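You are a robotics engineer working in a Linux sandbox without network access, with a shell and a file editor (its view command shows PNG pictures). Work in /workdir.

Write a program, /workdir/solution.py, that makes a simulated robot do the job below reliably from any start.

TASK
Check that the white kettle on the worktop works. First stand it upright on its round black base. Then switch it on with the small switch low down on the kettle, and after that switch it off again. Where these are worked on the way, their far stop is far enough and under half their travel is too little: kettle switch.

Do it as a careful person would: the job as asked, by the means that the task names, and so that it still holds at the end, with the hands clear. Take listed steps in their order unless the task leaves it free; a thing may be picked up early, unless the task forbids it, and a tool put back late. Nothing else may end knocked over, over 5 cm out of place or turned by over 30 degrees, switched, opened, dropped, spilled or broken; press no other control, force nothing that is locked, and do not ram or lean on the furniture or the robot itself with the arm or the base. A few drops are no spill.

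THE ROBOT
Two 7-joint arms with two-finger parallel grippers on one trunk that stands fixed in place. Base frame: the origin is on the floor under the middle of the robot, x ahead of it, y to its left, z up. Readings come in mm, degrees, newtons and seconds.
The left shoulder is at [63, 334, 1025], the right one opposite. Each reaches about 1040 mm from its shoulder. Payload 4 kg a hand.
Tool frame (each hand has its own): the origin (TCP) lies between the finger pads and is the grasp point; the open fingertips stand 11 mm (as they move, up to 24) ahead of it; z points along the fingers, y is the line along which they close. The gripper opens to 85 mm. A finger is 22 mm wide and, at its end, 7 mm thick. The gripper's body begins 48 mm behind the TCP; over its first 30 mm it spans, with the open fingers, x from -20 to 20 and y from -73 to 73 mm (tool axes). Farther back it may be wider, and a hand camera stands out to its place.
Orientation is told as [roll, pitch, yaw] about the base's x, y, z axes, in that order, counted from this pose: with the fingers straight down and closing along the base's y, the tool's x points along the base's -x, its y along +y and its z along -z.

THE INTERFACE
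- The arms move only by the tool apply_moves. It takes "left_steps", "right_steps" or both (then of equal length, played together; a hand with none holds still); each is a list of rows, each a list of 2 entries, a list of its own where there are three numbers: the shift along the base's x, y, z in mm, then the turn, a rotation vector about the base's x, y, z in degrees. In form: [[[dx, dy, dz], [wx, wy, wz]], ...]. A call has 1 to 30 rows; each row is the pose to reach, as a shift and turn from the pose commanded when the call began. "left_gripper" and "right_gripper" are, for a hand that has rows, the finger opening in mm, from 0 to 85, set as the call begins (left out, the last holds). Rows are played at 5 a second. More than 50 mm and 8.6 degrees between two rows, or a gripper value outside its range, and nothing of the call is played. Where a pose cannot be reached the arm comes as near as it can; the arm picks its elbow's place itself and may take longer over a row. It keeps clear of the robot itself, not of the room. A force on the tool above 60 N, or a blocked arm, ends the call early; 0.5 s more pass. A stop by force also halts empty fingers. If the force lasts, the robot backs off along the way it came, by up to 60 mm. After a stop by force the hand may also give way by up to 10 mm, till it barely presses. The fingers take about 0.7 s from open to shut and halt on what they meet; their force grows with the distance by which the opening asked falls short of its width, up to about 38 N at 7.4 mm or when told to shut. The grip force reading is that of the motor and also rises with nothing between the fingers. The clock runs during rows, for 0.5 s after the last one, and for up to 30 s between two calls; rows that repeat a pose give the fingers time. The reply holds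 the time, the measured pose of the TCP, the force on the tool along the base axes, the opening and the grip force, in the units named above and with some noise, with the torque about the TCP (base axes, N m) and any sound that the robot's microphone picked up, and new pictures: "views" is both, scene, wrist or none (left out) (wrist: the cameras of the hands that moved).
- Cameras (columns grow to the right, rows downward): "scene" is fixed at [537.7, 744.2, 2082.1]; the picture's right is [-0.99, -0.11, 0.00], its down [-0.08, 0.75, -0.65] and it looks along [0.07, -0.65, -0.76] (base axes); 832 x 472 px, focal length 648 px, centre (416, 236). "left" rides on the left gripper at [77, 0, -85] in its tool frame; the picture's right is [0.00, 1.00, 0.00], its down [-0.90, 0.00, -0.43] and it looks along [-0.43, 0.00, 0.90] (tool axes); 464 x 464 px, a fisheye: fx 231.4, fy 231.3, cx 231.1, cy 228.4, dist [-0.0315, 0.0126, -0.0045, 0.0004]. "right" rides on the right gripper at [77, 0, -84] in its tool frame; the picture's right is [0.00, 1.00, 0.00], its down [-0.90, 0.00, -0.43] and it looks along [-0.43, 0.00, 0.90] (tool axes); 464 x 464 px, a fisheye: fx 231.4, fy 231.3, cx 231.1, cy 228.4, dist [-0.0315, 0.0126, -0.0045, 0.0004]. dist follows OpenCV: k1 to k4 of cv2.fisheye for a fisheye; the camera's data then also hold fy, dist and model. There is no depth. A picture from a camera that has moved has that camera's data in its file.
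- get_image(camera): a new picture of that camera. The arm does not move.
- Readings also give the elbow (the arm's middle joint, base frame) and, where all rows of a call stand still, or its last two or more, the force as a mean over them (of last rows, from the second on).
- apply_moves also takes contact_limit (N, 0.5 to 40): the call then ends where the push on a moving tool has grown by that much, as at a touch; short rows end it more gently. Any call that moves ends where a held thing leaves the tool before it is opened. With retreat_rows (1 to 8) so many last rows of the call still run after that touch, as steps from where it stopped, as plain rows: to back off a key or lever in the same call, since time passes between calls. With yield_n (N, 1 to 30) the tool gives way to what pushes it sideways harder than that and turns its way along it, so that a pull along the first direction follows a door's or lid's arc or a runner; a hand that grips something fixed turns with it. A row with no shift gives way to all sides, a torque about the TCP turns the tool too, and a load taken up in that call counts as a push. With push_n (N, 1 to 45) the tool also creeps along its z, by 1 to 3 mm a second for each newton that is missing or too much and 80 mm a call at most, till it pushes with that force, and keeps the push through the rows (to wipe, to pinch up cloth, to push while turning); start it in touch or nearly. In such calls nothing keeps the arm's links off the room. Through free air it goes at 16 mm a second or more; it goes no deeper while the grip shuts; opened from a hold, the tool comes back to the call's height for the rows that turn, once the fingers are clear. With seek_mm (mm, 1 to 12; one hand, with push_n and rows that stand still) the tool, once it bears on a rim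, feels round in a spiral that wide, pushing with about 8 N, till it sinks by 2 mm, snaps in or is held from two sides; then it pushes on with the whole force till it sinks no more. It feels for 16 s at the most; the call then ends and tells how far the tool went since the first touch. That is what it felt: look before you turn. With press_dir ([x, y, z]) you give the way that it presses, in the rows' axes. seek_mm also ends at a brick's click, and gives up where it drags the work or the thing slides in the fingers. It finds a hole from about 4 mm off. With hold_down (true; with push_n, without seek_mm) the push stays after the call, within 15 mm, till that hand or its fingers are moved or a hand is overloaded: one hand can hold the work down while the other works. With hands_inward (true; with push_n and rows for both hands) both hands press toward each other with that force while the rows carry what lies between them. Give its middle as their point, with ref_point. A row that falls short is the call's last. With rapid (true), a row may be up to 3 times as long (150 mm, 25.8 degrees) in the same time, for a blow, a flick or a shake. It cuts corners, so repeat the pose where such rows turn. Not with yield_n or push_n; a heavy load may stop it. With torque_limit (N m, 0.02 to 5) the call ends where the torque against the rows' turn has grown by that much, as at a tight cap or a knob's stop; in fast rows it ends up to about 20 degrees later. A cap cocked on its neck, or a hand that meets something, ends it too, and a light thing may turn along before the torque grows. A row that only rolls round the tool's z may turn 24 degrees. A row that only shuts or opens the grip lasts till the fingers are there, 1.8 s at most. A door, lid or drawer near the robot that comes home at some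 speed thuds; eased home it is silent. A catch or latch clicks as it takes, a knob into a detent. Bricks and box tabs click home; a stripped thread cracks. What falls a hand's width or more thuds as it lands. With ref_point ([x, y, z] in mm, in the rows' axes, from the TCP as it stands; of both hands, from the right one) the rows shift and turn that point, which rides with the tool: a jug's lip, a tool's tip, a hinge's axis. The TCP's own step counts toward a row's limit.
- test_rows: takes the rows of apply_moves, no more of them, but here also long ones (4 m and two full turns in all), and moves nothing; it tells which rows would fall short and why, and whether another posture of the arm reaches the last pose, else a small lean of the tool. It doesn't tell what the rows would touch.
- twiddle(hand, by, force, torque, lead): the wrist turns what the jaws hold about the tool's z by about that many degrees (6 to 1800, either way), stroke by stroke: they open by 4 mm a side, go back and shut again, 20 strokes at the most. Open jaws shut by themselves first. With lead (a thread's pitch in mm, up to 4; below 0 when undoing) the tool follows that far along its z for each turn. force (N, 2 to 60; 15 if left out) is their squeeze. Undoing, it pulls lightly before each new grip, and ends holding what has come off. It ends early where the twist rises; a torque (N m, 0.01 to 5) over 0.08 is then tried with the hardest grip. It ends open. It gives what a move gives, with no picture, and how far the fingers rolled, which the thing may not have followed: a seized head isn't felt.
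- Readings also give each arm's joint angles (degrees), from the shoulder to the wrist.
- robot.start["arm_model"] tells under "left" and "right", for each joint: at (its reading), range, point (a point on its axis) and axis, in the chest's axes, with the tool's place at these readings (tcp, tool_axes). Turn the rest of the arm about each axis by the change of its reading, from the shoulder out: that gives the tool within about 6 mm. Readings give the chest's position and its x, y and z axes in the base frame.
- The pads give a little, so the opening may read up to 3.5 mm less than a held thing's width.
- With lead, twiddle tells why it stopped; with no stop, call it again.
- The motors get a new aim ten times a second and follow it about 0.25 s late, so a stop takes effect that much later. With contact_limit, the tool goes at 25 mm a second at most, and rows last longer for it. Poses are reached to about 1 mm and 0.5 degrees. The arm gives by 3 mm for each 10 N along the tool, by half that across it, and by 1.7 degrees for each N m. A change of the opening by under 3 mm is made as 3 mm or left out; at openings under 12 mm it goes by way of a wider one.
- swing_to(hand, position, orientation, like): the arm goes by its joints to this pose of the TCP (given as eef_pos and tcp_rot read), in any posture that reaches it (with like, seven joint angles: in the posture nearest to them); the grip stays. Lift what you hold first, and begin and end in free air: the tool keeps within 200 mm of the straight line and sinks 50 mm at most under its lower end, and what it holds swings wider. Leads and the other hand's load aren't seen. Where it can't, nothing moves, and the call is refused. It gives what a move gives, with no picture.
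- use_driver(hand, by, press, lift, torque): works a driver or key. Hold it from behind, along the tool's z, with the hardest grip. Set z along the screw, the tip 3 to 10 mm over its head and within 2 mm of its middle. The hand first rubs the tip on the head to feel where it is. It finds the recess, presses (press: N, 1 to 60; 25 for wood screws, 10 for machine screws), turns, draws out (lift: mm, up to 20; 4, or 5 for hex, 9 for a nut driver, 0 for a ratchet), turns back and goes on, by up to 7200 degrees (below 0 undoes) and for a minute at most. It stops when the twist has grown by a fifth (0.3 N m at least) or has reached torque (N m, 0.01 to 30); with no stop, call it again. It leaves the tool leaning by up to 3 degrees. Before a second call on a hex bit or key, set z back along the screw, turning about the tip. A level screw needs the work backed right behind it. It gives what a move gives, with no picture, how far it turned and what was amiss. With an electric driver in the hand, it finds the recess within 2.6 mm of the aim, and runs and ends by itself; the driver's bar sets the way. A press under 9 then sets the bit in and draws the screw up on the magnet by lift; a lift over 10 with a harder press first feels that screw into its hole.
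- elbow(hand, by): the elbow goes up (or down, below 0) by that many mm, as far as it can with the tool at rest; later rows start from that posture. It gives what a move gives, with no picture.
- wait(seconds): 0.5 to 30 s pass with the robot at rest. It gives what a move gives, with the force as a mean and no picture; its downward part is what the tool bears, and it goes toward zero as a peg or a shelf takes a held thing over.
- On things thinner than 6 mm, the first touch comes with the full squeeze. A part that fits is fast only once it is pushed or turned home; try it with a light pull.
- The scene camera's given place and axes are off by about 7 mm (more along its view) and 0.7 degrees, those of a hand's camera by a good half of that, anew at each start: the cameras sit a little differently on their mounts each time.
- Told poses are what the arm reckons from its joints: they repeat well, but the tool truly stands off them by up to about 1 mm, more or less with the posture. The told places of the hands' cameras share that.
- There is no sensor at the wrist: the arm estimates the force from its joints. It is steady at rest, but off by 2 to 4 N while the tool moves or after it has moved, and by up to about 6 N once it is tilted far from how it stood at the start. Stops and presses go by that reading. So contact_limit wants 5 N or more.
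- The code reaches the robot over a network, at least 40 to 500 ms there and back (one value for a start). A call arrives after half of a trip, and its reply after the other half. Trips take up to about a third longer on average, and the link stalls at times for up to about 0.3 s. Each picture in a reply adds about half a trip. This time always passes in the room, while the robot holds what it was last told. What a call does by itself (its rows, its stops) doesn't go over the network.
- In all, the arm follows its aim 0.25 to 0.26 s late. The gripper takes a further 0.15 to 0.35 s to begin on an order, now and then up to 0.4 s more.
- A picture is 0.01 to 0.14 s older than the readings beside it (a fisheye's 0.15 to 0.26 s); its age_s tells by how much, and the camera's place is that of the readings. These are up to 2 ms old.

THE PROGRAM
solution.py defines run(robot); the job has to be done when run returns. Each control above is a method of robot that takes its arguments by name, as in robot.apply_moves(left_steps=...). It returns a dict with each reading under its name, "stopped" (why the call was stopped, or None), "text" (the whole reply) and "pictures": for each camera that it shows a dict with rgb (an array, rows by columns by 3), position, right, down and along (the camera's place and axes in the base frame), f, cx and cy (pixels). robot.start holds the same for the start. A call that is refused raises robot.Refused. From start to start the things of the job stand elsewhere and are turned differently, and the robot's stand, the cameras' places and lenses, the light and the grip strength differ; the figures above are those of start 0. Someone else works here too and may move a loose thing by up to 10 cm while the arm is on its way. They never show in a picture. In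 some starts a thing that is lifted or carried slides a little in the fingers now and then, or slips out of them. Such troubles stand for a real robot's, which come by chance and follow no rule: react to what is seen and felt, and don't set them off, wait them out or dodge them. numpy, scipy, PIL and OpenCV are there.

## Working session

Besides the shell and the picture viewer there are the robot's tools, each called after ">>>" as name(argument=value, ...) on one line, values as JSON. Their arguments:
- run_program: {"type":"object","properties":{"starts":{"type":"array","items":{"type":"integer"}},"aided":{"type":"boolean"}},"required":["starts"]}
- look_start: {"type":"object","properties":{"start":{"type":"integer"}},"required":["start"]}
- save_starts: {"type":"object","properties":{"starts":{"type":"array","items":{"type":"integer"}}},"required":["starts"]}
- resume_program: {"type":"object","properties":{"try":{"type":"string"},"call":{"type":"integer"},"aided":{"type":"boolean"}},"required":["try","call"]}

Start 0 reads:
time: 0.0
left_eef_pos: [367.5, 80.9, 1167.1]
left_tcp_rot: [0.0, 0.0, 0.0]
left_wrist_force: [0.0, 0.0, 0.0]
left_moment: [0.0, 0.0, 0.0]
left_finger_gap: 85.3
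left_grasp_force: 0.1
left_joint angles: [35.1, 11.6, -5.0, 71.2, 1.0, 97.2, 140.2]
left_elbow: [132.1, 286.0, 1437.2]
right_eef_pos: [377.3, -263.3, 1197.0]
right_tcp_rot: [-0.1, 0.0, -0.1]
right_wrist_force: [0.0, 0.0, 0.0]
right_moment: [0.0, 0.0, 0.0]
right_finger_gap: 85.3
right_grasp_force: 0.1
right_joint angles: [-52.4, 16.4, -87.8, 75.1, 16.9, 103.7, 148.8]
right_elbow: [119.2, -425.9, 1430.0]
chest position: [0.0, -0.0, 1025.0]
chest axes: [[1.0, -0.0004, 0.0], [0.0004, 1.0, 0.0], [0.0, 0.0, 1.0]]
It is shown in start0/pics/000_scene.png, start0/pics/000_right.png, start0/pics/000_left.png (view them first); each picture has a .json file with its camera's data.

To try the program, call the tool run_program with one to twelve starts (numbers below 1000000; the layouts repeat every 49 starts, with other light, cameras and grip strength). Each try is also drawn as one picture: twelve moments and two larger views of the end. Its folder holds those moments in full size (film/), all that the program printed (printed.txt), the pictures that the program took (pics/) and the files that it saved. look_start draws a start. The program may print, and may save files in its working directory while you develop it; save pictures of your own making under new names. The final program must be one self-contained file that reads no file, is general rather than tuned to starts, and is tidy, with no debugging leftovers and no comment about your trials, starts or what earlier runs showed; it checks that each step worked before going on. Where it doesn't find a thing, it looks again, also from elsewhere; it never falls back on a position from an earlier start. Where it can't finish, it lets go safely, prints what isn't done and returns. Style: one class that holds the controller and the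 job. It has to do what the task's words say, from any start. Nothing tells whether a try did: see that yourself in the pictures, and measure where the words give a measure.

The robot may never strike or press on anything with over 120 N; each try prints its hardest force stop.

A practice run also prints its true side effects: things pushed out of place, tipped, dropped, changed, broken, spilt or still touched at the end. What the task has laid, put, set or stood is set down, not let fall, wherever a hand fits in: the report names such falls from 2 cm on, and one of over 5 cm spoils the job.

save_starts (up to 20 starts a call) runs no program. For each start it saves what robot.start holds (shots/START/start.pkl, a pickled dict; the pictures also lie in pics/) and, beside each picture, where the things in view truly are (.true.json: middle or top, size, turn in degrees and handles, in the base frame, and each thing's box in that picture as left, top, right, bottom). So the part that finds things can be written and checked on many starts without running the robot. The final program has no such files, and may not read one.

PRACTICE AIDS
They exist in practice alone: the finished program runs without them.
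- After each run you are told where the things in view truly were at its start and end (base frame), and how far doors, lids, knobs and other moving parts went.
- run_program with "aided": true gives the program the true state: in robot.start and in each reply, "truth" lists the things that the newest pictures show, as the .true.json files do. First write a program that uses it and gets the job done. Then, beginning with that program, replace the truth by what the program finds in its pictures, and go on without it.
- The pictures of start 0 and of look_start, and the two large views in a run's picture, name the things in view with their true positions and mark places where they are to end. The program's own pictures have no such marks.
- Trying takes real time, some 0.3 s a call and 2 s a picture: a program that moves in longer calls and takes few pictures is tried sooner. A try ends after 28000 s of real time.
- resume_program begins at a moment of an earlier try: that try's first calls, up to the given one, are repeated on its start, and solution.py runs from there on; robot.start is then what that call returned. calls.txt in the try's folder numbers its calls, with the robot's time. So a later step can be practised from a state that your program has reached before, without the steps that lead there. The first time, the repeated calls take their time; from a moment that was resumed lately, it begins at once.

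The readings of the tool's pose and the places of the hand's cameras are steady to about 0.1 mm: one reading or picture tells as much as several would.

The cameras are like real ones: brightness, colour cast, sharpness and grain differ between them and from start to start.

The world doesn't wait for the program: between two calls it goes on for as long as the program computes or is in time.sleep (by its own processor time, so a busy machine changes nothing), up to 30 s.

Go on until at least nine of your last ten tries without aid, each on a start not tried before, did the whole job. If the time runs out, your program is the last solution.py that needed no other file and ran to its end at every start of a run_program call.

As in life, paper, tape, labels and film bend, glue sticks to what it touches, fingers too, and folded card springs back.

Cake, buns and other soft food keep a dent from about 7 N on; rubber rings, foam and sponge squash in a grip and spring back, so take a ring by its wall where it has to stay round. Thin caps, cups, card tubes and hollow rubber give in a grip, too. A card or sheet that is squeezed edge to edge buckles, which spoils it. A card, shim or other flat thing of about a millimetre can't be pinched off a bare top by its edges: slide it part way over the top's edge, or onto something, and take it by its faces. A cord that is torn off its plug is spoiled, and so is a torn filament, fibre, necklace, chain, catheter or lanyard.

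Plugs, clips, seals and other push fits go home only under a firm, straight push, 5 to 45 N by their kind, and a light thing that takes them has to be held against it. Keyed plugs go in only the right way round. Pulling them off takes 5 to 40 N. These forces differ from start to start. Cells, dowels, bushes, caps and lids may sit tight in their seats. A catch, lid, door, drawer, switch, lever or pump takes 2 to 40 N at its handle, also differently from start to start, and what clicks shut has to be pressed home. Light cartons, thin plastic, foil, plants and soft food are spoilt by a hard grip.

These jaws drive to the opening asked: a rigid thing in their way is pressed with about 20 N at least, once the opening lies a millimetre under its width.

```bash
cd /workdir; ls -laR . | head -50; cat start0/pics/*.json; nproc; free -g; python3 -V; pip list 2>/dev/null | head -50
```

```text
.:
total 16
drwxr-xr-x  4 agent agent 4096 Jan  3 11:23 .
drwxr-xr-x 22 root  root  4096 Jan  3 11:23 ..
drwxr-xr-x  2 agent agent 4096 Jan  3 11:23 pics
drwxr-xr-x  3 agent agent 4096 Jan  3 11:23 start0

./pics:
total 8
drwxr-xr-x 2 agent agent 4096 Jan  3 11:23 .
drwxr-xr-x 4 agent agent 4096 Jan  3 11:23 ..

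./start0:
total 12
drwxr-xr-x 3 agent agent 4096 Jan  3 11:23 .
drwxr-xr-x 4 agent agent 4096 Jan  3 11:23 ..
drwxr-xr-x 2 agent agent 4096 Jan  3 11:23 pics

./start0/pics:
total 1284
drwxr-xr-x 2 agent agent   4096 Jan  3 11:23 .
drwxr-xr-x 3 agent agent   4096 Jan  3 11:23 ..
-rw-r--r-- 1 agent agent    268 Jan  1  1970 000_left.json
-rw-r--r-- 1 agent agent 283500 Jan  1  1970 000_left.png
-rw-r--r-- 1 agent agent    269 Jan  1  1970 000_right.json
-rw-r--r-- 1 agent agent 298295 Jan  1  1970 000_right.png
-rw-r--r-- 1 agent agent    195 Jan  1  1970 000_scene.json
-rw-r--r-- 1 agent agent 704616 Jan  1  1970 000_scene.png
{"position": [291.0, 80.1, 1250.3], "right": [0.001, 1.0, 0.0001], "down": [0.9027, -0.001, 0.4302], "along": [0.4302, -0.0004, -0.9027], "f": 231.4, "cx": 231.1, "cy": 228.4, "fy": 231.3, "dist": [-0.0315, 0.0126, -0.0045, 0.0004], "model": "fisheye", "age_s": 0.189}{"position": [301.0, -262.1, 1280.9], "right": [0.0012, 1.0, 0.0], "down": [0.9025, -0.0011, 0.4308], "along": [0.4307, -0.0005, -0.9025], "f": 231.4, "cx": 231.1, "cy": 228.4, "fy": 231.3, "dist": [-0.0315, 0.0126, -0.0045, 0.0004], "model": "fisheye", "age_s": 0.245}{"position": [537.7, 744.2, 2082.1], "right": [-0.994, -0.109, 0.0], "down": [-0.0824, 0.7513, -0.6548], "along": [0.0714, -0.6509, -0.7558], "f": 648.4, "cx": 416.0, "cy": 236.0, "age_s": 0.099}2
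               total        used        free      shared  buff/cache   available
Mem:               3           0           3           0           0           3
Swap:              0           0           0
Python 3.13.15
```

View /workdir/start0/pics/000_scene.png

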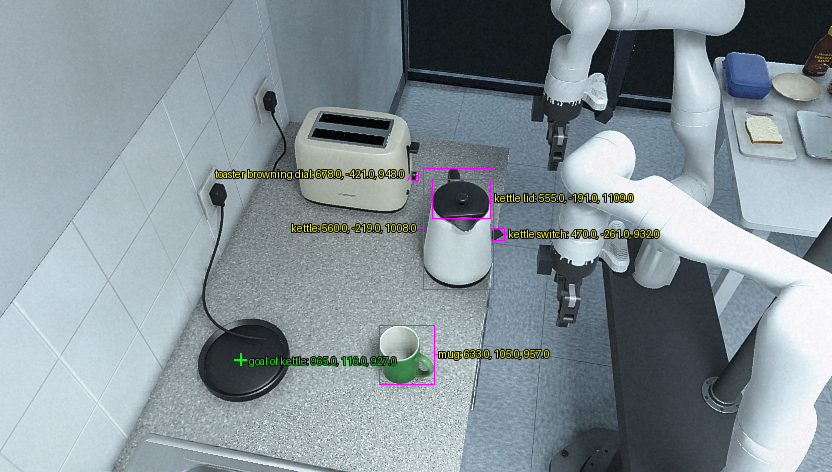

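View /workdir/start0/pics/000_right.png

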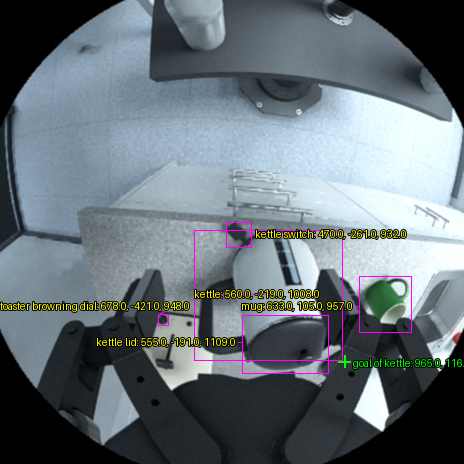

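View /workdir/start0/pics/000_left.png

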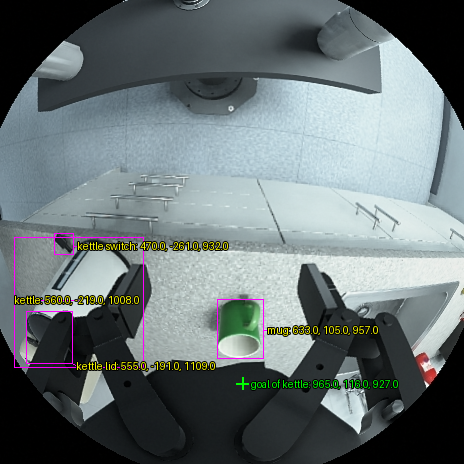

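>>> save_starts(starts=[0,1,2,3,4,5,6,7,8,9,10,11,12,13,14,15,16,17,18,19])

```text
shots/0: start.pkl, pics/000_scene.true.json, pics/000_right.true.json, pics/000_left.true.json
shots/1: start.pkl, pics/000_scene.true.json, pics/000_right.true.json, pics/000_left.true.json
shots/2: start.pkl, pics/000_scene.true.json, pics/000_right.true.json, pics/000_left.true.json
shots/3: start.pkl, pics/000_scene.true.json, pics/000_right.true.json, pics/000_left.true.json
shots/4: start.pkl, pics/000_scene.true.json, pics/000_right.true.json, pics/000_left.true.json
shots/5: start.pkl, pics/000_scene.true.json, pics/000_right.true.json, pics/000_left.true.json
shots/6: start.pkl, pics/000_scene.true.json, pics/000_right.true.json, pics/000_left.true.json
shots/7: start.pkl, pics/000_scene.true.json, pics/000_right.true.json, pics/000_left.true.json
shots/8: start.pkl, pics/000_scene.true.json, pics/000_right.true.json, pics/000_left.true.json
shots/9: start.pkl, pics/000_scene.true.json, pics/000_right.true.json, pics/000_left.true.json
shots/10: start.pkl, pics/000_scene.true.json, pics/000_right.true.json, pics/000_left.true.json
shots/11: start.pkl, pics/000_scene.true.json, pics/000_right.true.json, pics/000_left.true.json
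shots/12: start.pkl, pics/000_scene.true.json, pics/000_right.true.json, pics/000_left.true.json
shots/13: start.pkl, pics/000_scene.true.json, pics/000_right.true.json, pics/000_left.true.json
shots/14: start.pkl, pics/000_scene.true.json, pics/000_right.true.json, pics/000_left.true.json
shots/15: start.pkl, pics/000_scene.true.json, pics/000_right.true.json, pics/000_left.true.json
shots/16: start.pkl, pics/000_scene.true.json, pics/000_right.true.json, pics/000_left.true.json
shots/17: start.pkl, pics/000_scene.true.json, pics/000_right.true.json, pics/000_left.true.json
shots/18: start.pkl, pics/000_scene.true.json, pics/000_right.true.json, pics/000_left.true.json
shots/19: start.pkl, pics/000_scene.true.json, pics/000_right.true.json, pics/000_left.true.json
```

```bash
cd /workdir; ls -R shots | head -30; python3 -c "
import numpy, scipy, cv2, PIL; print(numpy.__version__, scipy.__version__, cv2.__version__, PIL.__version__)
import matplotlib"
```

```text
shots:
0
1
10
11
12
13
14
15
16
17
18
19
2
3
4
5
6
7
8
9

shots/0:
pics
start.pkl

shots/0/pics:
000_left.json
000_left.png
000_left.true.json
2.3.5 1.16.1 4.12.0 12.3.0Traceback (most recent call last):
  File "<string>", line 3, in <module>
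    import matplotlib
ModuleNotFoundError: No module named 'matplotlib'
```

>>> save_starts(starts=[20,21,22,23,24,25,26,27,28,29,30,31,32,33,34,35,36,37,38,39])

```text
shots/20: start.pkl, pics/000_scene.true.json, pics/000_right.true.json, pics/000_left.true.json
shots/21: start.pkl, pics/000_scene.true.json, pics/000_right.true.json, pics/000_left.true.json
shots/22: start.pkl, pics/000_scene.true.json, pics/000_right.true.json, pics/000_left.true.json
shots/23: start.pkl, pics/000_scene.true.json, pics/000_right.true.json, pics/000_left.true.json
shots/24: start.pkl, pics/000_scene.true.json, pics/000_right.true.json, pics/000_left.true.json
shots/25: start.pkl, pics/000_scene.true.json, pics/000_right.true.json, pics/000_left.true.json
shots/26: start.pkl, pics/000_scene.true.json, pics/000_right.true.json, pics/000_left.true.json
shots/27: start.pkl, pics/000_scene.true.json, pics/000_right.true.json, pics/000_left.true.json
shots/28: start.pkl, pics/000_scene.true.json, pics/000_right.true.json, pics/000_left.true.json
shots/29: start.pkl, pics/000_scene.true.json, pics/000_right.true.json, pics/000_left.true.json
shots/30: start.pkl, pics/000_scene.true.json, pics/000_right.true.json, pics/000_left.true.json
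shots/31: start.pkl, pics/000_scene.true.json, pics/000_right.true.json, pics/000_left.true.json
shots/32: start.pkl, pics/000_scene.true.json, pics/000_right.true.json, pics/000_left.true.json
shots/33: start.pkl, pics/000_scene.true.json, pics/000_right.true.json, pics/000_left.true.json
shots/34: start.pkl, pics/000_scene.true.json, pics/000_right.true.json, pics/000_left.true.json
shots/35: start.pkl, pics/000_scene.true.json, pics/000_right.true.json, pics/000_left.true.json
shots/36: start.pkl, pics/000_scene.true.json, pics/000_right.true.json, pics/000_left.true.json
shots/37: start.pkl, pics/000_scene.true.json, pics/000_right.true.json, pics/000_left.true.json
shots/38: start.pkl, pics/000_scene.true.json, pics/000_right.true.json, pics/000_left.true.json
shots/39: start.pkl, pics/000_scene.true.json, pics/000_right.true.json, pics/000_left.true.json
```

```bash
cd /workdir; cat shots/0/pics/000_scene.true.json; echo; cat shots/1/pics/000_scene.true.json; echo; python3 -c "
import pickle
d=pickle.load(open('shots/0/start.pkl','rb'))
for k,v in d.items():
    if k=='pictures':
        for c,p in v.items(): print(c,{a:(b if a!='rgb' else b.shape) for a,b in p.items()})
    else: print(k,repr(v))
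"
```

```text
{"time_s": 0.0, "things": [{"name": "kettle", "centre": [560.0, -219.0, 1008.0], "size": [219.0, 156.0, 196.0], "yaw": -79.0, "tilt": 0, "foot_top_z": [910.0, 1106.0], "handles": [[578.0, -311.0, 1023.0]], "box": [423, 168, 493, 289]}, {"name": "kettle base", "top": [965.0, 116.0, 927.0], "size": [20.0, 20.0], "yaw": 54.0}, {"name": "kettle switch", "centre": [470.0, -261.0, 932.0], "handles": [[466.0, -264.0, 936.0]], "moves": "turns", "axis": [0.66, -0.75, 0.0], "pivot": [499.0, -235.0, 932.0], "now": -0.0, "shut_open": [0.0, 14.0], "box": [491, 228, 504, 240]}, {"name": "kettle lid", "centre": [555.0, -191.0, 1109.0], "handles": [[551.0, -175.0, 1132.0]], "moves": "turns", "axis": [0.98, 0.19, 0.0], "pivot": [566.0, -248.0, 1109.0], "now": -0.0, "shut_open": [0.0, 82.0], "box": [432, 179, 490, 218]}, {"name": "mug", "centre": [633.0, 105.0, 957.0], "size": [116.0, 78.0, 95.0], "yaw": 155.0, "tilt": 0, "foot_top_z": [910.0, 1005.0], "handles": [[584.0, 128.0, 965.0]], "box": [379, 325, 434, 384]}, {"name": "toaster browning dial", "centre": [678.0, -421.0, 948.0], "handles": [[677.0, -421.0, 948.0]], "moves": "turns", "axis": [1.0, -0.09, 0.0], "pivot": [684.0, -421.0, 948.0], "now": 100.0, "shut_open": [0.0, 250.0], "box": [411, 171, 418, 180]}]}
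{"time_s": 0.0, "things": [{"name": "kettle", "centre": [628.0, -68.0, 1008.0], "size": [219.0, 156.0, 196.0], "yaw": 2.0, "tilt": 0, "foot_top_z": [910.0, 1106.0], "handles": [[721.0, -64.0, 1023.0]], "box": [359, 193, 441, 280]}, {"name": "kettle base", "top": [881.0, 202.0, 927.0], "size": [20.0, 20.0], "yaw": 125.0}, {"name": "kettle switch", "centre": [656.0, -163.0, 932.0], "handles": [[659.0, -167.0, 936.0]], "moves": "turns", "axis": [0.85, 0.53, 0.0], "pivot": [635.0, -130.0, 932.0], "now": -0.0, "shut_open": [0.0, 14.0]}, {"name": "kettle lid", "centre": [600.0, -68.0, 1109.0], "handles": [[584.0, -70.0, 1132.0]], "moves": "turns", "axis": [-0.04, 1.0, 0.0], "pivot": [658.0, -66.0, 1109.0], "now": -0.0, "shut_open": [0.0, 82.0], "box": [384, 189, 431, 216]}, {"name": "mug", "centre": [573.0, 220.0, 957.0], "size": [116.0, 78.0, 95.0], "yaw": 164.0, "tilt": 0, "foot_top_z": [910.0, 1005.0], "handles": [[522.0, 235.0, 965.0]], "box": [418, 295, 468, 347]}, {"name": "toaster browning dial", "centre": [699.0, -293.0, 948.0], "handles": [[699.0, -293.0, 948.0]], "moves": "turns", "axis": [1.0, 0.07, 0.0], "pivot": [705.0, -292.0, 948.0], "now": 100.0, "shut_open": [0.0, 250.0]}]}
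stopped None
text 'time: 0.0\nleft_eef_pos: [367.5, 80.9, 1167.1]\nleft_tcp_rot: [0.0, 0.0, 0.0]\nleft_wrist_force: [0.0, 0.0, 0.0]\nleft_moment: [0.0, 0.0, 0.0]\nleft_finger_gap: 85.3\nleft_grasp_force: 0.1\nleft_joint angles: [35.1, 11.6, -5.0, 71.2, 1.0, 97.2, 140.2]\nleft_elbow: [132.1, 286.0, 1437.2]\nright_eef_pos: [377.3, -263.3, 1197.0]\nright_tcp_rot: [-0.1, 0.0, -0.1]\nright_wrist_force: [0.0, 0.0, 0.0]\nright_moment: [0.0, 0.0, 0.0]\nright_finger_gap: 85.3\nright_grasp_force: 0.1\nright_joint angles: [-52.4, 16.4, -87.8, 75.1, 16.9, 103.7, 148.8]\nright_elbow: [119.2, -425.9, 1430.0]\nchest position: [0.0, -0.0, 1025.0]\nchest axes: [[1.0, -0.0004, 0.0], [0.0004, 1.0, 0.0], [0.0, 0.0, 1.0]]'
time 0.0
left_eef_pos [367.5, 80.9, 1167.1]
left_tcp_rot [0.0, 0.0, 0.0]
left_wrist_force [0.0, 0.0, 0.0]
left_moment [0.0, 0.0, 0.0]
left_finger_gap 85.3
left_grasp_force 0.1
left_joint angles [35.1, 11.6, -5.0, 71.2, 1.0, 97.2, 140.2]
left_elbow [132.1, 286.0, 1437.2]
right_eef_pos [377.3, -263.3, 1197.0]
right_tcp_rot [-0.1, 0.0, -0.1]
right_wrist_force [0.0, 0.0, 0.0]
right_moment [0.0, 0.0, 0.0]
right_finger_gap 85.3
right_grasp_force 0.1
right_joint angles [-52.4, 16.4, -87.8, 75.1, 16.9, 103.7, 148.8]
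right_elbow [119.2, -425.9, 1430.0]
chest position [0.0, -0.0, 1025.0]
chest axes [[1.0, -0.0004, 0.0], [0.0004, 1.0, 0.0], [0.0, 0.0, 1.0]]
scene {'position': array([ 537.7,  744.2, 2082.1]), 'right': array([-0.994, -0.109,  0.   ]), 'down': array([-0.0824,  0.7513, -0.6548]), 'along': array([ 0.0714, -0.6509, -0.7558]), 'f': 648.4, 'cx': 416.0, 'cy': 236.0, 'age_s': 0.099, 'rgb': (472, 832, 3)}
right {'position': array([ 301. , -262.1, 1280.9]), 'right': array([0.0012, 1.    , 0.    ]), 'down': array([ 0.9025, -0.0011,  0.4308]), 'along': array([ 4.307e-01, -5.000e-04, -9.025e-01]), 'f': 231.4, 'cx': 231.1, 'cy': 228.4, 'fy': 231.3, 'dist': array([-0.0315,  0.0126, -0.0045,  0.0004]), 'model': 'fisheye', 'age_s': 0.245, 'rgb': (464, 464, 3)}
left {'position': array([ 291. ,   80.1, 1250.3]), 'right': array([1.e-03, 1.e+00, 1.e-04]), 'down': array([ 0.9027, -0.001 ,  0.4302]), 'along': array([ 4.302e-01, -4.000e-04, -9.027e-01]), 'f': 231.4, 'cx': 231.1, 'cy': 228.4, 'fy': 231.3, 'dist': array([-0.0315,  0.0126, -0.0045,  0.0004]), 'model': 'fisheye', 'age_s': 0.189, 'rgb': (464, 464, 3)}
arm_model {'left': {'at': [35.06, 11.63, -4.96, 71.2, 0.98, 97.19, 140.23], 'range': [[-175.0, 175.0], [-126.0, 126.0], [-175.0, 175.0], [2.0, 145.0], [-175.0, 175.0], [-117.0, 117.0], [-175.0, 175.0]], 'point': [[60.0, 330.0, -128.4], [63.1, 334.4, 0.0], [101.5, 315.2, 206.1], [132.1, 286.0, 412.2], [286.9, 148.8, 438.5], [367.6, 81.4, 451.8], [367.4, 81.2, 284.3]], 'axis': [[0.0, 0.0, -1.0], [0.5744, 0.8186, 0.0], [0.1651, -0.1158, 0.9795], [0.6416, 0.7669, -0.0174], [0.7623, -0.6349, 0.1255], [0.64, 0.7684, -0.0005], [-0.0001, -0.0005, -1.0]], 'slides': [False, False, False, False, False, False, False], 'tcp': [367.4, 81.1, 142.3], 'tool_axes': [[-1.0, 0.0005, 0.0001], [0.0005, 1.0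, -0.0005], [-0.0001, -0.0005, -1.0]]}, 'right': {'at': [-52.38, 16.37, -87.77, 75.09, 16.93, 103.68, 148.78], 'range': [[-175.0, 175.0], [-126.0, 126.0], [-175.0, 175.0], [2.0, 145.0], [-175.0, 175.0], [-117.0, 117.0], [-175.0, 175.0]], 'point': [[60.0, -330.0, -128.4], [55.7, -333.3, 0.0], [86.9, -384.1, 201.9], [119.5, -426.1, 405.5], [289.2, -316.2, 456.6], [377.2, -262.7, 481.6], [377.2, -262.8, 314.1]], 'axis': [[0.0, 0.0, 1.0], [0.7921, 0.6104, 0.0], [-0.172, 0.2232, -0.9595], [-0.5544, 0.7831, 0.2816], [-0.8311, -0.5034, -0.2363], [-0.5178, 0.8555, -0.0014], [-0.0006, 0.0012, 1.0]], 'slides': [False, False, False, False, False, False, False], 'tcp': [377.3, -262.9, 172.1], 'tool_axes': [[-1.0, 0.0006, -0.0006], [0.0006, 1.0, -0.0012], [0.0006, -0.0012, -1.0]]}}
```

>>> save_starts(starts=[40,41,42,43,44,45,46,47,48,49,50,51,52,53,54,55,56,57,58,59])

```text
shots/40: start.pkl, pics/000_scene.true.json, pics/000_right.true.json, pics/000_left.true.json
shots/41: start.pkl, pics/000_scene.true.json, pics/000_right.true.json, pics/000_left.true.json
shots/42: start.pkl, pics/000_scene.true.json, pics/000_right.true.json, pics/000_left.true.json
shots/43: start.pkl, pics/000_scene.true.json, pics/000_right.true.json, pics/000_left.true.json
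shots/44: start.pkl, pics/000_scene.true.json, pics/000_right.true.json, pics/000_left.true.json
shots/45: start.pkl, pics/000_scene.true.json, pics/000_right.true.json, pics/000_left.true.json
shots/46: start.pkl, pics/000_scene.true.json, pics/000_right.true.json, pics/000_left.true.json
shots/47: start.pkl, pics/000_scene.true.json, pics/000_right.true.json, pics/000_left.true.json
shots/48: start.pkl, pics/000_scene.true.json, pics/000_right.true.json, pics/000_left.true.json
shots/49: start.pkl, pics/000_scene.true.json, pics/000_right.true.json, pics/000_left.true.json
shots/50: start.pkl, pics/000_scene.true.json, pics/000_right.true.json, pics/000_left.true.json
shots/51: start.pkl, pics/000_scene.true.json, pics/000_right.true.json, pics/000_left.true.json
shots/52: start.pkl, pics/000_scene.true.json, pics/000_right.true.json, pics/000_left.true.json
shots/53: start.pkl, pics/000_scene.true.json, pics/000_right.true.json, pics/000_left.true.json
shots/54: start.pkl, pics/000_scene.true.json, pics/000_right.true.json, pics/000_left.true.json
shots/55: start.pkl, pics/000_scene.true.json, pics/000_right.true.json, pics/000_left.true.json
shots/56: start.pkl, pics/000_scene.true.json, pics/000_right.true.json, pics/000_left.true.json
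shots/57: start.pkl, pics/000_scene.true.json, pics/000_right.true.json, pics/000_left.true.json
shots/58: start.pkl, pics/000_scene.true.json, pics/000_right.true.json, pics/000_left.true.json
shots/59: start.pkl, pics/000_scene.true.json, pics/000_right.true.json, pics/000_left.true.json
```

```bash
cd /workdir; mkdir -p dev out; cat > dev/list.py <<'E'
import json,pickle,numpy as np,os
for s in sorted(int(x) for x in os.listdir('shots')):
    T={}
    for c in ('left','right','scene'):
        for t in json.load(open(f'shots/{s}/pics/000_{c}.true.json'))['things']: T[t['name']]=t
    d=pickle.load(open(f'shots/{s}/start.pkl','rb'))
    k=T.get('kettle'); b=T.get('kettle base'); sw=T.get('kettle switch'); l=T.get('kettle lid')
    a=np.radians(k['yaw']); R=np.array([[np.cos(a),np.sin(a)],[-np.sin(a),np.cos(a)]])
    c=np.array(k['centre'][:2])
    swl=R@(np.array(sw['handles'][0][:2])-c) if sw else None
    print(s,k['centre'],k['size'],k['yaw'],k['tilt'],k['foot_top_z'],'B',b and b['top'],b and b['yaw'],'sw',None if swl is None else swl.round(),sw and sw['now'],'mug',T.get('mug',{}).get('centre'),'cam',d['pictures']['scene']['position'].round(), [n for n in T if not n.startswith('kettle') and n!='mug'])
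E
python3 dev/list.py
```

```text
0 [560.0, -219.0, 1008.0] [219.0, 156.0, 196.0] -79.0 0 [910.0, 1106.0] B [965.0, 116.0, 927.0] 54.0 sw [  26. -101.] -0.0 mug [633.0, 105.0, 957.0] cam [ 538.  744. 2082.] ['toaster browning dial']
1 [628.0, -68.0, 1008.0] [219.0, 156.0, 196.0] 2.0 0 [910.0, 1106.0] B [881.0, 202.0, 927.0] 125.0 sw [  28. -100.] -0.0 mug [573.0, 220.0, 957.0] cam [ 830. 1286. 2038.] ['toaster browning dial']
2 [782.0, 24.0, 1008.0] [219.0, 156.0, 196.0] 44.0 0 [910.0, 1106.0] B [788.0, 312.0, 927.0] -169.0 sw [  26. -101.] -0.0 mug [588.0, 258.0, 957.0] cam [ 324. -306. 1719.] []
3 [513.0, -231.0, 1008.0] [219.0, 156.0, 196.0] -79.0 0 [910.0, 1106.0] B [948.0, 93.0, 927.0] 100.0 sw [  27. -100.] -0.0 mug [590.0, 94.0, 957.0] cam [ 554.  501. 1822.] ['toaster browning dial', 'toaster lever']
4 [747.0, -20.0, 1008.0] [219.0, 156.0, 196.0] 171.0 0 [910.0, 1106.0] B [877.0, 229.0, 927.0] 140.0 sw [  27. -101.] -0.0 mug [593.0, 254.0, 957.0] cam [ 753.  684. 1626.] ['toaster browning dial']
5 [641.0, -55.0, 1008.0] [219.0, 156.0, 196.0] -80.0 0 [910.0, 1106.0] B [956.0, 131.0, 930.0] -166.0 sw [  27. -101.] -0.0 mug [598.0, 207.0, 957.0] cam [ 477.  741. 2030.] []
6 [634.0, -116.0, 1008.0] [219.0, 156.0, 196.0] -101.0 0 [910.0, 1106.0] B [876.0, -105.0, 927.0] 18.0 sw [  27. -101.] -0.0 mug [681.0, 154.0, 957.0] cam [ 786.  346. 1754.] []
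7 [538.0, -276.0, 1008.0] [219.0, 156.0, 196.0] -75.0 0 [910.0, 1106.0] B [904.0, 51.0, 916.0] 80.0 sw [  26. -100.] -0.0 mug [595.0, 142.0, 957.0] cam [ 754. -683. 1836.] ['toaster browning dial']
8 [612.0, -80.0, 1008.0] [219.0, 156.0, 196.0] -96.0 0 [910.0, 1106.0] B [856.0, -42.0, 927.0] -149.0 sw [  25. -102.] -0.0 mug [616.0, 196.0, 957.0] cam [ 795.  449. 1709.] []
9 [622.0, -32.0, 1008.0] [219.0, 156.0, 196.0] 177.0 0 [910.0, 1106.0] B [894.0, 185.0, 927.0] -78.0 sw [  26. -101.] -0.0 mug [642.0, 253.0, 957.0] cam [ 524.  560. 1737.] []
10 [577.0, 28.0, 1008.0] [219.0, 156.0, 196.0] 138.0 0 [910.0, 1106.0] B [890.0, 54.0, 927.0] 178.0 sw [  27. -101.] -0.0 mug [556.0, 276.0, 957.0] cam [ 932. -278. 1752.] ['toaster browning dial']
11 [518.0, -211.0, 1008.0] [219.0, 156.0, 196.0] 68.0 0 [910.0, 1106.0] B [962.0, 124.0, 927.0] -162.0 sw [  27. -101.] -0.0 mug [573.0, 105.0, 957.0] cam [ 912.  355. 1848.] []
12 [659.0, -85.0, 1008.0] [219.0, 156.0, 196.0] -89.0 0 [910.0, 1106.0] B [921.0, 44.0, 927.0] 113.0 sw [  26. -100.] -0.0 mug [585.0, 155.0, 957.0] cam [ 781.  383. 1796.] []
13 [591.0, -2.0, 1008.0] [219.0, 156.0, 196.0] -66.0 0 [910.0, 1106.0] B [889.0, 53.0, 927.0] 107.0 sw [  26. -101.] -0.0 mug [576.0, 229.0, 957.0] cam [ 275. -673. 1524.] ['toaster cancel button', 'toaster browning dial', 'toaster lever']
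14 [506.0, 357.0, 1008.0] [219.0, 156.0, 196.0] 51.0 0 [910.0, 1106.0] B [658.0, 789.0, 927.0] 102.0 sw [  28. -101.] -0.0 mug [321.0, 574.0, 957.0] cam [1124.   86. 2119.] []
15 [569.0, 16.0, 1008.0] [219.0, 156.0, 196.0] 162.0 0 [910.0, 1106.0] B [905.0, 189.0, 927.0] -30.0 sw [  25. -101.] -0.0 mug [583.0, 213.0, 957.0] cam [ 691.  509. 1795.] ['toaster browning dial']
16 [656.0, 3.0, 1008.0] [219.0, 156.0, 196.0] -55.0 0 [910.0, 1106.0] B [851.0, 163.0, 927.0] -95.0 sw [  27. -102.] -0.0 mug [601.0, 237.0, 957.0] cam [ 954. -522. 1620.] []
17 [723.0, -78.0, 1008.0] [219.0, 156.0, 196.0] 88.0 0 [910.0, 1106.0] B [978.0, -95.0, 927.0] -22.0 sw [  28. -101.] -0.0 mug [638.0, 112.0, 957.0] cam [ 701.  600. 1585.] ['toaster browning dial']
18 [614.0, 40.0, 1008.0] [219.0, 156.0, 196.0] -159.0 0 [910.0, 1106.0] B [936.0, 244.0, 927.0] 21.0 sw [  27. -100.] -0.0 mug [614.0, 221.0, 957.0] cam [ -10.  856. 1787.] []
19 [735.0, 97.0, 1008.0] [219.0, 156.0, 196.0] 144.0 0 [910.0, 1106.0] B [804.0, 244.0, 927.0] -47.0 sw [  26. -101.] -0.0 mug [550.0, 300.0, 957.0] cam [ 677.  621. 1847.] []
20 [583.0, -119.0, 1008.0] [219.0, 156.0, 196.0] 14.0 0 [910.0, 1106.0] B [876.0, 52.0, 927.0] -16.0 sw [  26. -100.] -0.0 mug [595.0, 223.0, 957.0] cam [ 777. -704. 2038.] []
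21 [730.0, -139.0, 1008.0] [219.0, 156.0, 196.0] 2.0 0 [910.0, 1106.0] B [898.0, 51.0, 927.0] -49.0 sw [  26. -101.] -0.0 mug [657.0, 152.0, 957.0] cam [ 940.  387. 1722.] ['toaster browning dial']
22 [675.0, -12.0, 1008.0] [219.0, 156.0, 196.0] 172.0 0 [910.0, 1106.0] B [928.0, 211.0, 927.0] -97.0 sw [  26. -101.] -0.0 mug [623.0, 252.0, 957.0] cam [ 930.  576. 1697.] []
23 [607.0, -85.0, 1008.0] [219.0, 156.0, 196.0] 109.0 0 [910.0, 1106.0] B [990.0, -76.0, 927.0] -2.0 sw [  27. -101.] -0.0 mug [680.0, 140.0, 957.0] cam [ 793.  387. 1778.] []
24 [720.0, -63.0, 1008.0] [219.0, 156.0, 196.0] 171.0 0 [910.0, 1106.0] B [887.0, 201.0, 927.0] 39.0 sw [  26. -101.] -0.0 mug [616.0, 211.0, 957.0] cam [ 595.  687. 1619.] []
25 [676.0, -108.0, 1008.0] [219.0, 156.0, 196.0] 2.0 0 [910.0, 1106.0] B [961.0, 72.0, 927.0] -149.0 sw [  27. -101.] -0.0 mug [608.0, 178.0, 957.0] cam [  538. -1019.  1819.] ['toaster browning dial']
26 [711.0, -15.0, 1008.0] [219.0, 156.0, 196.0] -101.0 0 [910.0, 1106.0] B [837.0, 249.0, 927.0] 77.0 sw [  27. -101.] -0.0 mug [630.0, 202.0, 957.0] cam [ 717.  610. 1706.] []
27 [567.0, -111.0, 1008.0] [219.0, 156.0, 196.0] 82.0 0 [910.0, 1106.0] B [898.0, 173.0, 927.0] 16.0 sw [  27. -101.] -0.0 mug [618.0, 192.0, 957.0] cam [ 645. -749. 1528.] []
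28 [700.0, -6.0, 1008.0] [219.0, 156.0, 196.0] -94.0 0 [910.0, 1106.0] B [925.0, 196.0, 927.0] -88.0 sw [  26. -101.] -0.0 mug [605.0, 254.0, 957.0] cam [ 990. -486. 1665.] ['toaster browning dial']
29 [612.0, -100.0, 1008.0] [219.0, 156.0, 196.0] -114.0 0 [910.0, 1106.0] B [948.0, 151.0, 927.0] 29.0 sw [  27. -101.] -0.0 mug [649.0, 226.0, 957.0] cam [ 767.  521. 1792.] []
30 [831.0, -4.0, 1008.0] [219.0, 156.0, 196.0] 4.0 0 [910.0, 1106.0] B [928.0, 336.0, 927.0] 134.0 sw [  27. -101.] -0.0 mug [658.0, 254.0, 957.0] cam [ 956.  585. 1771.] []
31 [557.0, 47.0, 1008.0] [219.0, 156.0, 196.0] 29.0 0 [910.0, 1106.0] B [895.0, 372.0, 927.0] 107.0 sw [  27. -101.] -0.0 mug [571.0, 245.0, 957.0] cam [ 740. -584. 1617.] ['toaster browning dial']
32 [625.0, -8.0, 1008.0] [219.0, 156.0, 196.0] 148.0 0 [910.0, 1106.0] B [960.0, -5.0, 927.0] -162.0 sw [  27. -101.] -0.0 mug [650.0, 199.0, 957.0] cam [ 654.  617. 1680.] []
33 [612.0, 34.0, 1008.0] [219.0, 156.0, 196.0] 98.0 0 [910.0, 1106.0] B [946.0, 17.0, 927.0] 41.0 sw [  27. -102.] -0.0 mug [634.0, 232.0, 957.0] cam [ 707. -553. 1660.] []
34 [595.0, -54.0, 1008.0] [219.0, 156.0, 196.0] -142.0 0 [910.0, 1106.0] B [1004.0, -44.0, 927.0] -137.0 sw [  27. -101.] -0.0 mug [655.0, 171.0, 957.0] cam [1020.  400. 1761.] ['toaster browning dial', 'toaster lever']
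35 [586.0, -96.0, 1008.0] [219.0, 156.0, 196.0] 13.0 0 [910.0, 1106.0] B [918.0, 132.0, 927.0] -24.0 sw [  26. -100.] -0.0 mug [618.0, 194.0, 957.0] cam [ 734. -607. 1724.] ['toaster cancel button', 'toaster browning dial']
36 [643.0, -110.0, 1008.0] [219.0, 156.0, 196.0] 157.0 0 [910.0, 1106.0] B [941.0, -114.0, 927.0] 123.0 sw [  26. -101.] -0.0 mug [665.0, 148.0, 957.0] cam [ 471.  917. 1694.] ['toaster browning dial']
37 [788.0, 19.0, 1008.0] [219.0, 156.0, 196.0] -34.0 0 [910.0, 1106.0] B [868.0, 198.0, 927.0] -54.0 sw [  26. -102.] -0.0 mug [614.0, 255.0, 957.0] cam [ 919. -576. 1993.] []
38 [574.0, -64.0, 1008.0] [219.0, 156.0, 196.0] -81.0 0 [910.0, 1106.0] B [959.0, 237.0, 927.0] 172.0 sw [  25. -101.] -0.0 mug [607.0, 245.0, 957.0] cam [ 617.  620. 1808.] []
39 [538.0, 7.0, 1008.0] [219.0, 156.0, 196.0] -55.0 0 [910.0, 1106.0] B [944.0, 191.0, 928.0] 128.0 sw [  26. -101.] -0.0 mug [569.0, 222.0, 957.0] cam [ 287.  600. 1735.] ['toaster browning dial']Traceback (most recent call last):
  File "/workdir/dev/list.py", line 11, in <module>
    print(s,k['centre'],k['size'],k['yaw'],k['tilt'],k['foot_top_z'],'B',b and b['top'],b and b['yaw'],'sw',None if swl is None else swl.round(),sw and sw['now'],'mug',T.get('mug',{}).get('centre'),'cam',d['pictures']['scene']['position'].round(), [n for n in T if not n.startswith('kettle') and n!='mug'])
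                                                                               ~^^^^^^^
KeyError: 'top'
```

```bash
cd /workdir; cat shots/40/pics/000_scene.true.json; echo; sed -i "s/b and b\['top'\],b and b\['yaw'\]/b and b.get('top',b),b and b.get('yaw')/" dev/list.py; python3 dev/list.py | tail -20
cat > dev/mont.py <<'E'
import sys,cv2,numpy as np
def mont(files,cols,scale,out,labels=None):
    ims=[]
    for i,f in enumerate(files):
        im=cv2.imread(f) if isinstance(f,str) else f
        im=cv2.resize(im,None,fx=scale,fy=scale,interpolation=cv2.INTER_AREA if scale<1 else cv2.INTER_CUBIC)
        cv2.putText(im,str(labels[i]) if labels else str(i),(5,20),0,0.7,(0,255,255),2)
        ims.append(im)
    h=max(i.shape[0] for i in ims);w=max(i.shape[1] for i in ims)
    rows=(len(ims)+cols-1)//cols
    M=np.zeros((rows*h,cols*w,3),np.uint8)
    for i,im in enumerate(ims): M[i//cols*h:i//cols*h+im.shape[0],i%cols*w:i%cols*w+im.shape[1]]=im
    cv2.imwrite(out,M)
if __name__=='__main__':
    for k in range(3):
        ss=list(range(1+k*16,min(17+k*16,50)))
        mont([f'shots/{s}/pics/000_scene.png' for s in ss],4,0.6,f'out/m{k}.png',ss)
E
python3 dev/mont.py
```

```text
{"time_s": 0.0, "things": [{"name": "kettle", "centre": [547.0, -178.0, 1008.0], "size": [219.0, 156.0, 196.0], "yaw": -11.0, "tilt": 0, "foot_top_z": [910.0, 1106.0], "handles": [[639.0, -195.0, 1023.0]], "box": [304, 210, 450, 379]}, {"name": "kettle base", "top": [827.0, -19.0, 927.0], "size": [20.0, 20.0], "yaw": 138.0}, {"name": "kettle switch", "centre": [553.0, -277.0, 932.0], "handles": [[555.0, -282.0, 936.0]], "moves": "turns", "axis": [0.94, 0.33, 0.0], "pivot": [540.0, -240.0, 932.0], "now": -0.0, "shut_open": [0.0, 14.0], "box": [347, 369, 368, 402]}, {"name": "kettle lid", "centre":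 [520.0, -172.0, 1109.0], "handles": [[504.0, -170.0, 1132.0]], "moves": "turns", "axis": [0.18, 0.98, 0.0], "pivot": [577.0, -183.0, 1109.0], "now": -0.0, "shut_open": [0.0, 82.0], "box": [310, 206, 407, 271]}, {"name": "mug", "centre": [600.0, 152.0, 957.0], "size": [116.0, 78.0, 95.0], "yaw": 157.0, "tilt": 0, "foot_top_z": [910.0, 1005.0], "handles": [[551.0, 173.0, 965.0]], "box": [456, 160, 517, 230]}, {"name": "toaster browning dial", "centre": [666.0, -372.0, 948.0], "handles": [[665.0, -372.0, 948.0]], "moves": "turns", "axis": [1.0, -0.05, 0.0], "pivot": [672.0, -372.0, 948.0], "now": 100.0, "shut_open": [0.0, 250.0]}, {"name": "toaster lever", "centre": [777.0, -347.0, 1036.0], "handles": [[658.0, -341.0, 1073.0]], "moves": "slides", "axis": [0.0, 0.0, -1.0], "now": -0.0, "shut_open": [0.0, 76.0], "box": [403, 382, 432, 415]}, {"name": "toaster", "centre": [808.0, -349.0, 1005.0], "size": [170.0, 270.0, 190.0], "yaw": -93.0, "tilt": 0, "foot_top_z": [910.0, 1100.0], "box": [414, 349, 691, 472]}, {"name": "kettle base", "centre": [827.0, -19.0, 921.0], "size": [179.0, 179.0, 23.0], "yaw": -132.0, "tilt": 0, "foot_top_z": [910.0, 933.0], "box": [534, 264, 659, 365]}]}
40 [547.0, -178.0, 1008.0] [219.0, 156.0, 196.0] -11.0 0 [910.0, 1106.0] B {'name': 'kettle base', 'centre': [827.0, -19.0, 921.0], 'size': [179.0, 179.0, 23.0], 'yaw': -132.0, 'tilt': 0, 'foot_top_z': [910.0, 933.0], 'box': [534, 264, 659, 365]} -132.0 sw [  28. -101.] -0.0 mug [600.0, 152.0, 957.0] cam [ 802. -720. 1689.] ['toaster browning dial', 'toaster lever', 'toaster']
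41 [626.0, -91.0, 1008.0] [219.0, 156.0, 196.0] -4.0 0 [910.0, 1106.0] B [849.0, 194.0, 927.0] -170.0 sw [  27. -100.] -0.0 mug [588.0, 207.0, 957.0] cam [ 878. -978. 1712.] ['toaster browning dial', 'toaster lever']
42 [572.0, -39.0, 1008.0] [219.0, 156.0, 196.0] -11.0 0 [910.0, 1106.0] B [957.0, 167.0, 927.0] 104.0 sw [  27. -101.] -0.0 mug [586.0, 211.0, 957.0] cam [ 741. -556. 1744.] []
43 [626.0, 491.0, 1008.0] [219.0, 156.0, 196.0] 29.0 0 [910.0, 1106.0] B [853.0, 227.0, 931.0] -44.0 sw [  27. -102.] -0.0 mug None cam [1054.  517. 1718.] ['toaster lever', 'toaster', 'toaster plug', 'toaster browning dial', 'toaster cord']
44 [598.0, -1.0, 1008.0] [219.0, 156.0, 196.0] 6.0 0 [910.0, 1106.0] B [847.0, 238.0, 927.0] -4.0 sw [  27. -101.] -0.0 mug [593.0, 297.0, 957.0] cam [ 698.  621. 1804.] []
45 [568.0, -77.0, 1008.0] [219.0, 156.0, 196.0] 168.0 0 [910.0, 1106.0] B [834.0, -26.0, 927.0] -89.0 sw [  27. -101.] -0.0 mug [600.0, 90.0, 957.0] cam [ 261.  586. 1560.] ['toaster cancel button']
46 [592.0, -119.0, 1008.0] [219.0, 156.0, 196.0] 5.0 0 [910.0, 1106.0] B [864.0, 23.0, 927.0] -122.0 sw [  27. -101.] -0.0 mug [615.0, 101.0, 957.0] cam [ 676.  691. 1630.] ['toaster browning dial']
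47 [619.0, 38.0, 1008.0] [219.0, 156.0, 196.0] -79.0 0 [910.0, 1106.0] B [793.0, 311.0, 927.0] 97.0 sw [  26. -102.] -0.0 mug [611.0, 269.0, 957.0] cam [ 665.  646. 1737.] []
48 [650.0, -105.0, 1008.0] [219.0, 156.0, 196.0] 152.0 0 [910.0, 1106.0] B [982.0, 140.0, 927.0] 122.0 sw [  26. -100.] -0.0 mug [612.0, 125.0, 957.0] cam [ 804.  612. 1644.] ['toaster browning dial']
49 [560.0, -219.0, 1008.0] [219.0, 156.0, 196.0] -79.0 0 [910.0, 1106.0] B [970.0, 103.0, 927.0] 61.0 sw [  26. -101.] -0.0 mug [633.0, 105.0, 957.0] cam [ 355. -739. 1653.] ['toaster cancel button', 'toaster browning dial']
50 [628.0, -68.0, 1008.0] [219.0, 156.0, 196.0] 2.0 0 [910.0, 1106.0] B [881.0, 202.0, 927.0] 125.0 sw [  27. -101.] -0.0 mug [573.0, 220.0, 957.0] cam [ 726. -597. 1700.] ['toaster browning dial', 'toaster lever']
51 [782.0, 24.0, 1008.0] [219.0, 156.0, 196.0] 44.0 0 [910.0, 1106.0] B [788.0, 312.0, 927.0] -169.0 sw [  26. -101.] -0.0 mug [588.0, 258.0, 957.0] cam [ 317. -496. 1533.] []
52 [513.0, -231.0, 1008.0] [219.0, 156.0, 196.0] -79.0 0 [910.0, 1106.0] B [948.0, 93.0, 927.0] 100.0 sw [  27. -100.] -0.0 mug [590.0, 94.0, 957.0] cam [ 627.  473. 1842.] ['toaster browning dial', 'toaster lever']
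53 [747.0, -20.0, 1008.0] [219.0, 156.0, 196.0] 171.0 0 [910.0, 1106.0] B [877.0, 229.0, 927.0] 140.0 sw [  27. -101.] -0.0 mug [593.0, 254.0, 957.0] cam [ 684.  769. 1526.] ['toaster browning dial']
54 [641.0, -55.0, 1008.0] [219.0, 156.0, 196.0] -80.0 0 [910.0, 1106.0] B [956.0, 131.0, 930.0] -166.0 sw [  27. -101.] -0.0 mug [598.0, 207.0, 957.0] cam [1008. -581. 1649.] []
55 [634.0, -116.0, 1008.0] [219.0, 156.0, 196.0] -101.0 0 [910.0, 1106.0] B [876.0, -105.0, 927.0] 18.0 sw [  27. -101.] -0.0 mug [681.0, 154.0, 957.0] cam [ 671.  586. 1522.] ['toaster browning dial']
56 [538.0, -276.0, 1008.0] [219.0, 156.0, 196.0] -75.0 0 [910.0, 1106.0] B [906.0, 52.0, 916.0] 81.0 sw [  26. -100.] -0.0 mug [595.0, 142.0, 957.0] cam [ 824. -761. 1748.] ['toaster browning dial']
57 [612.0, -80.0, 1008.0] [219.0, 156.0, 196.0] -96.0 0 [910.0, 1106.0] B [856.0, -42.0, 927.0] -149.0 sw [  25. -102.] -0.0 mug [616.0, 196.0, 957.0] cam [ 656.  447. 1740.] ['toaster browning dial']
58 [622.0, -32.0, 1008.0] [219.0, 156.0, 196.0] 177.0 0 [910.0, 1106.0] B [894.0, 185.0, 927.0] -78.0 sw [  26. -101.] -0.0 mug [642.0, 253.0, 957.0] cam [ 791.  820. 1972.] []
59 [577.0, 28.0, 1008.0] [219.0, 156.0, 196.0] 138.0 0 [910.0, 1106.0] B [890.0, 54.0, 927.0] 178.0 sw [  27. -101.] -0.0 mug [556.0, 276.0, 957.0] cam [ 793.  723. 1520.] ['toaster browning dial']
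```

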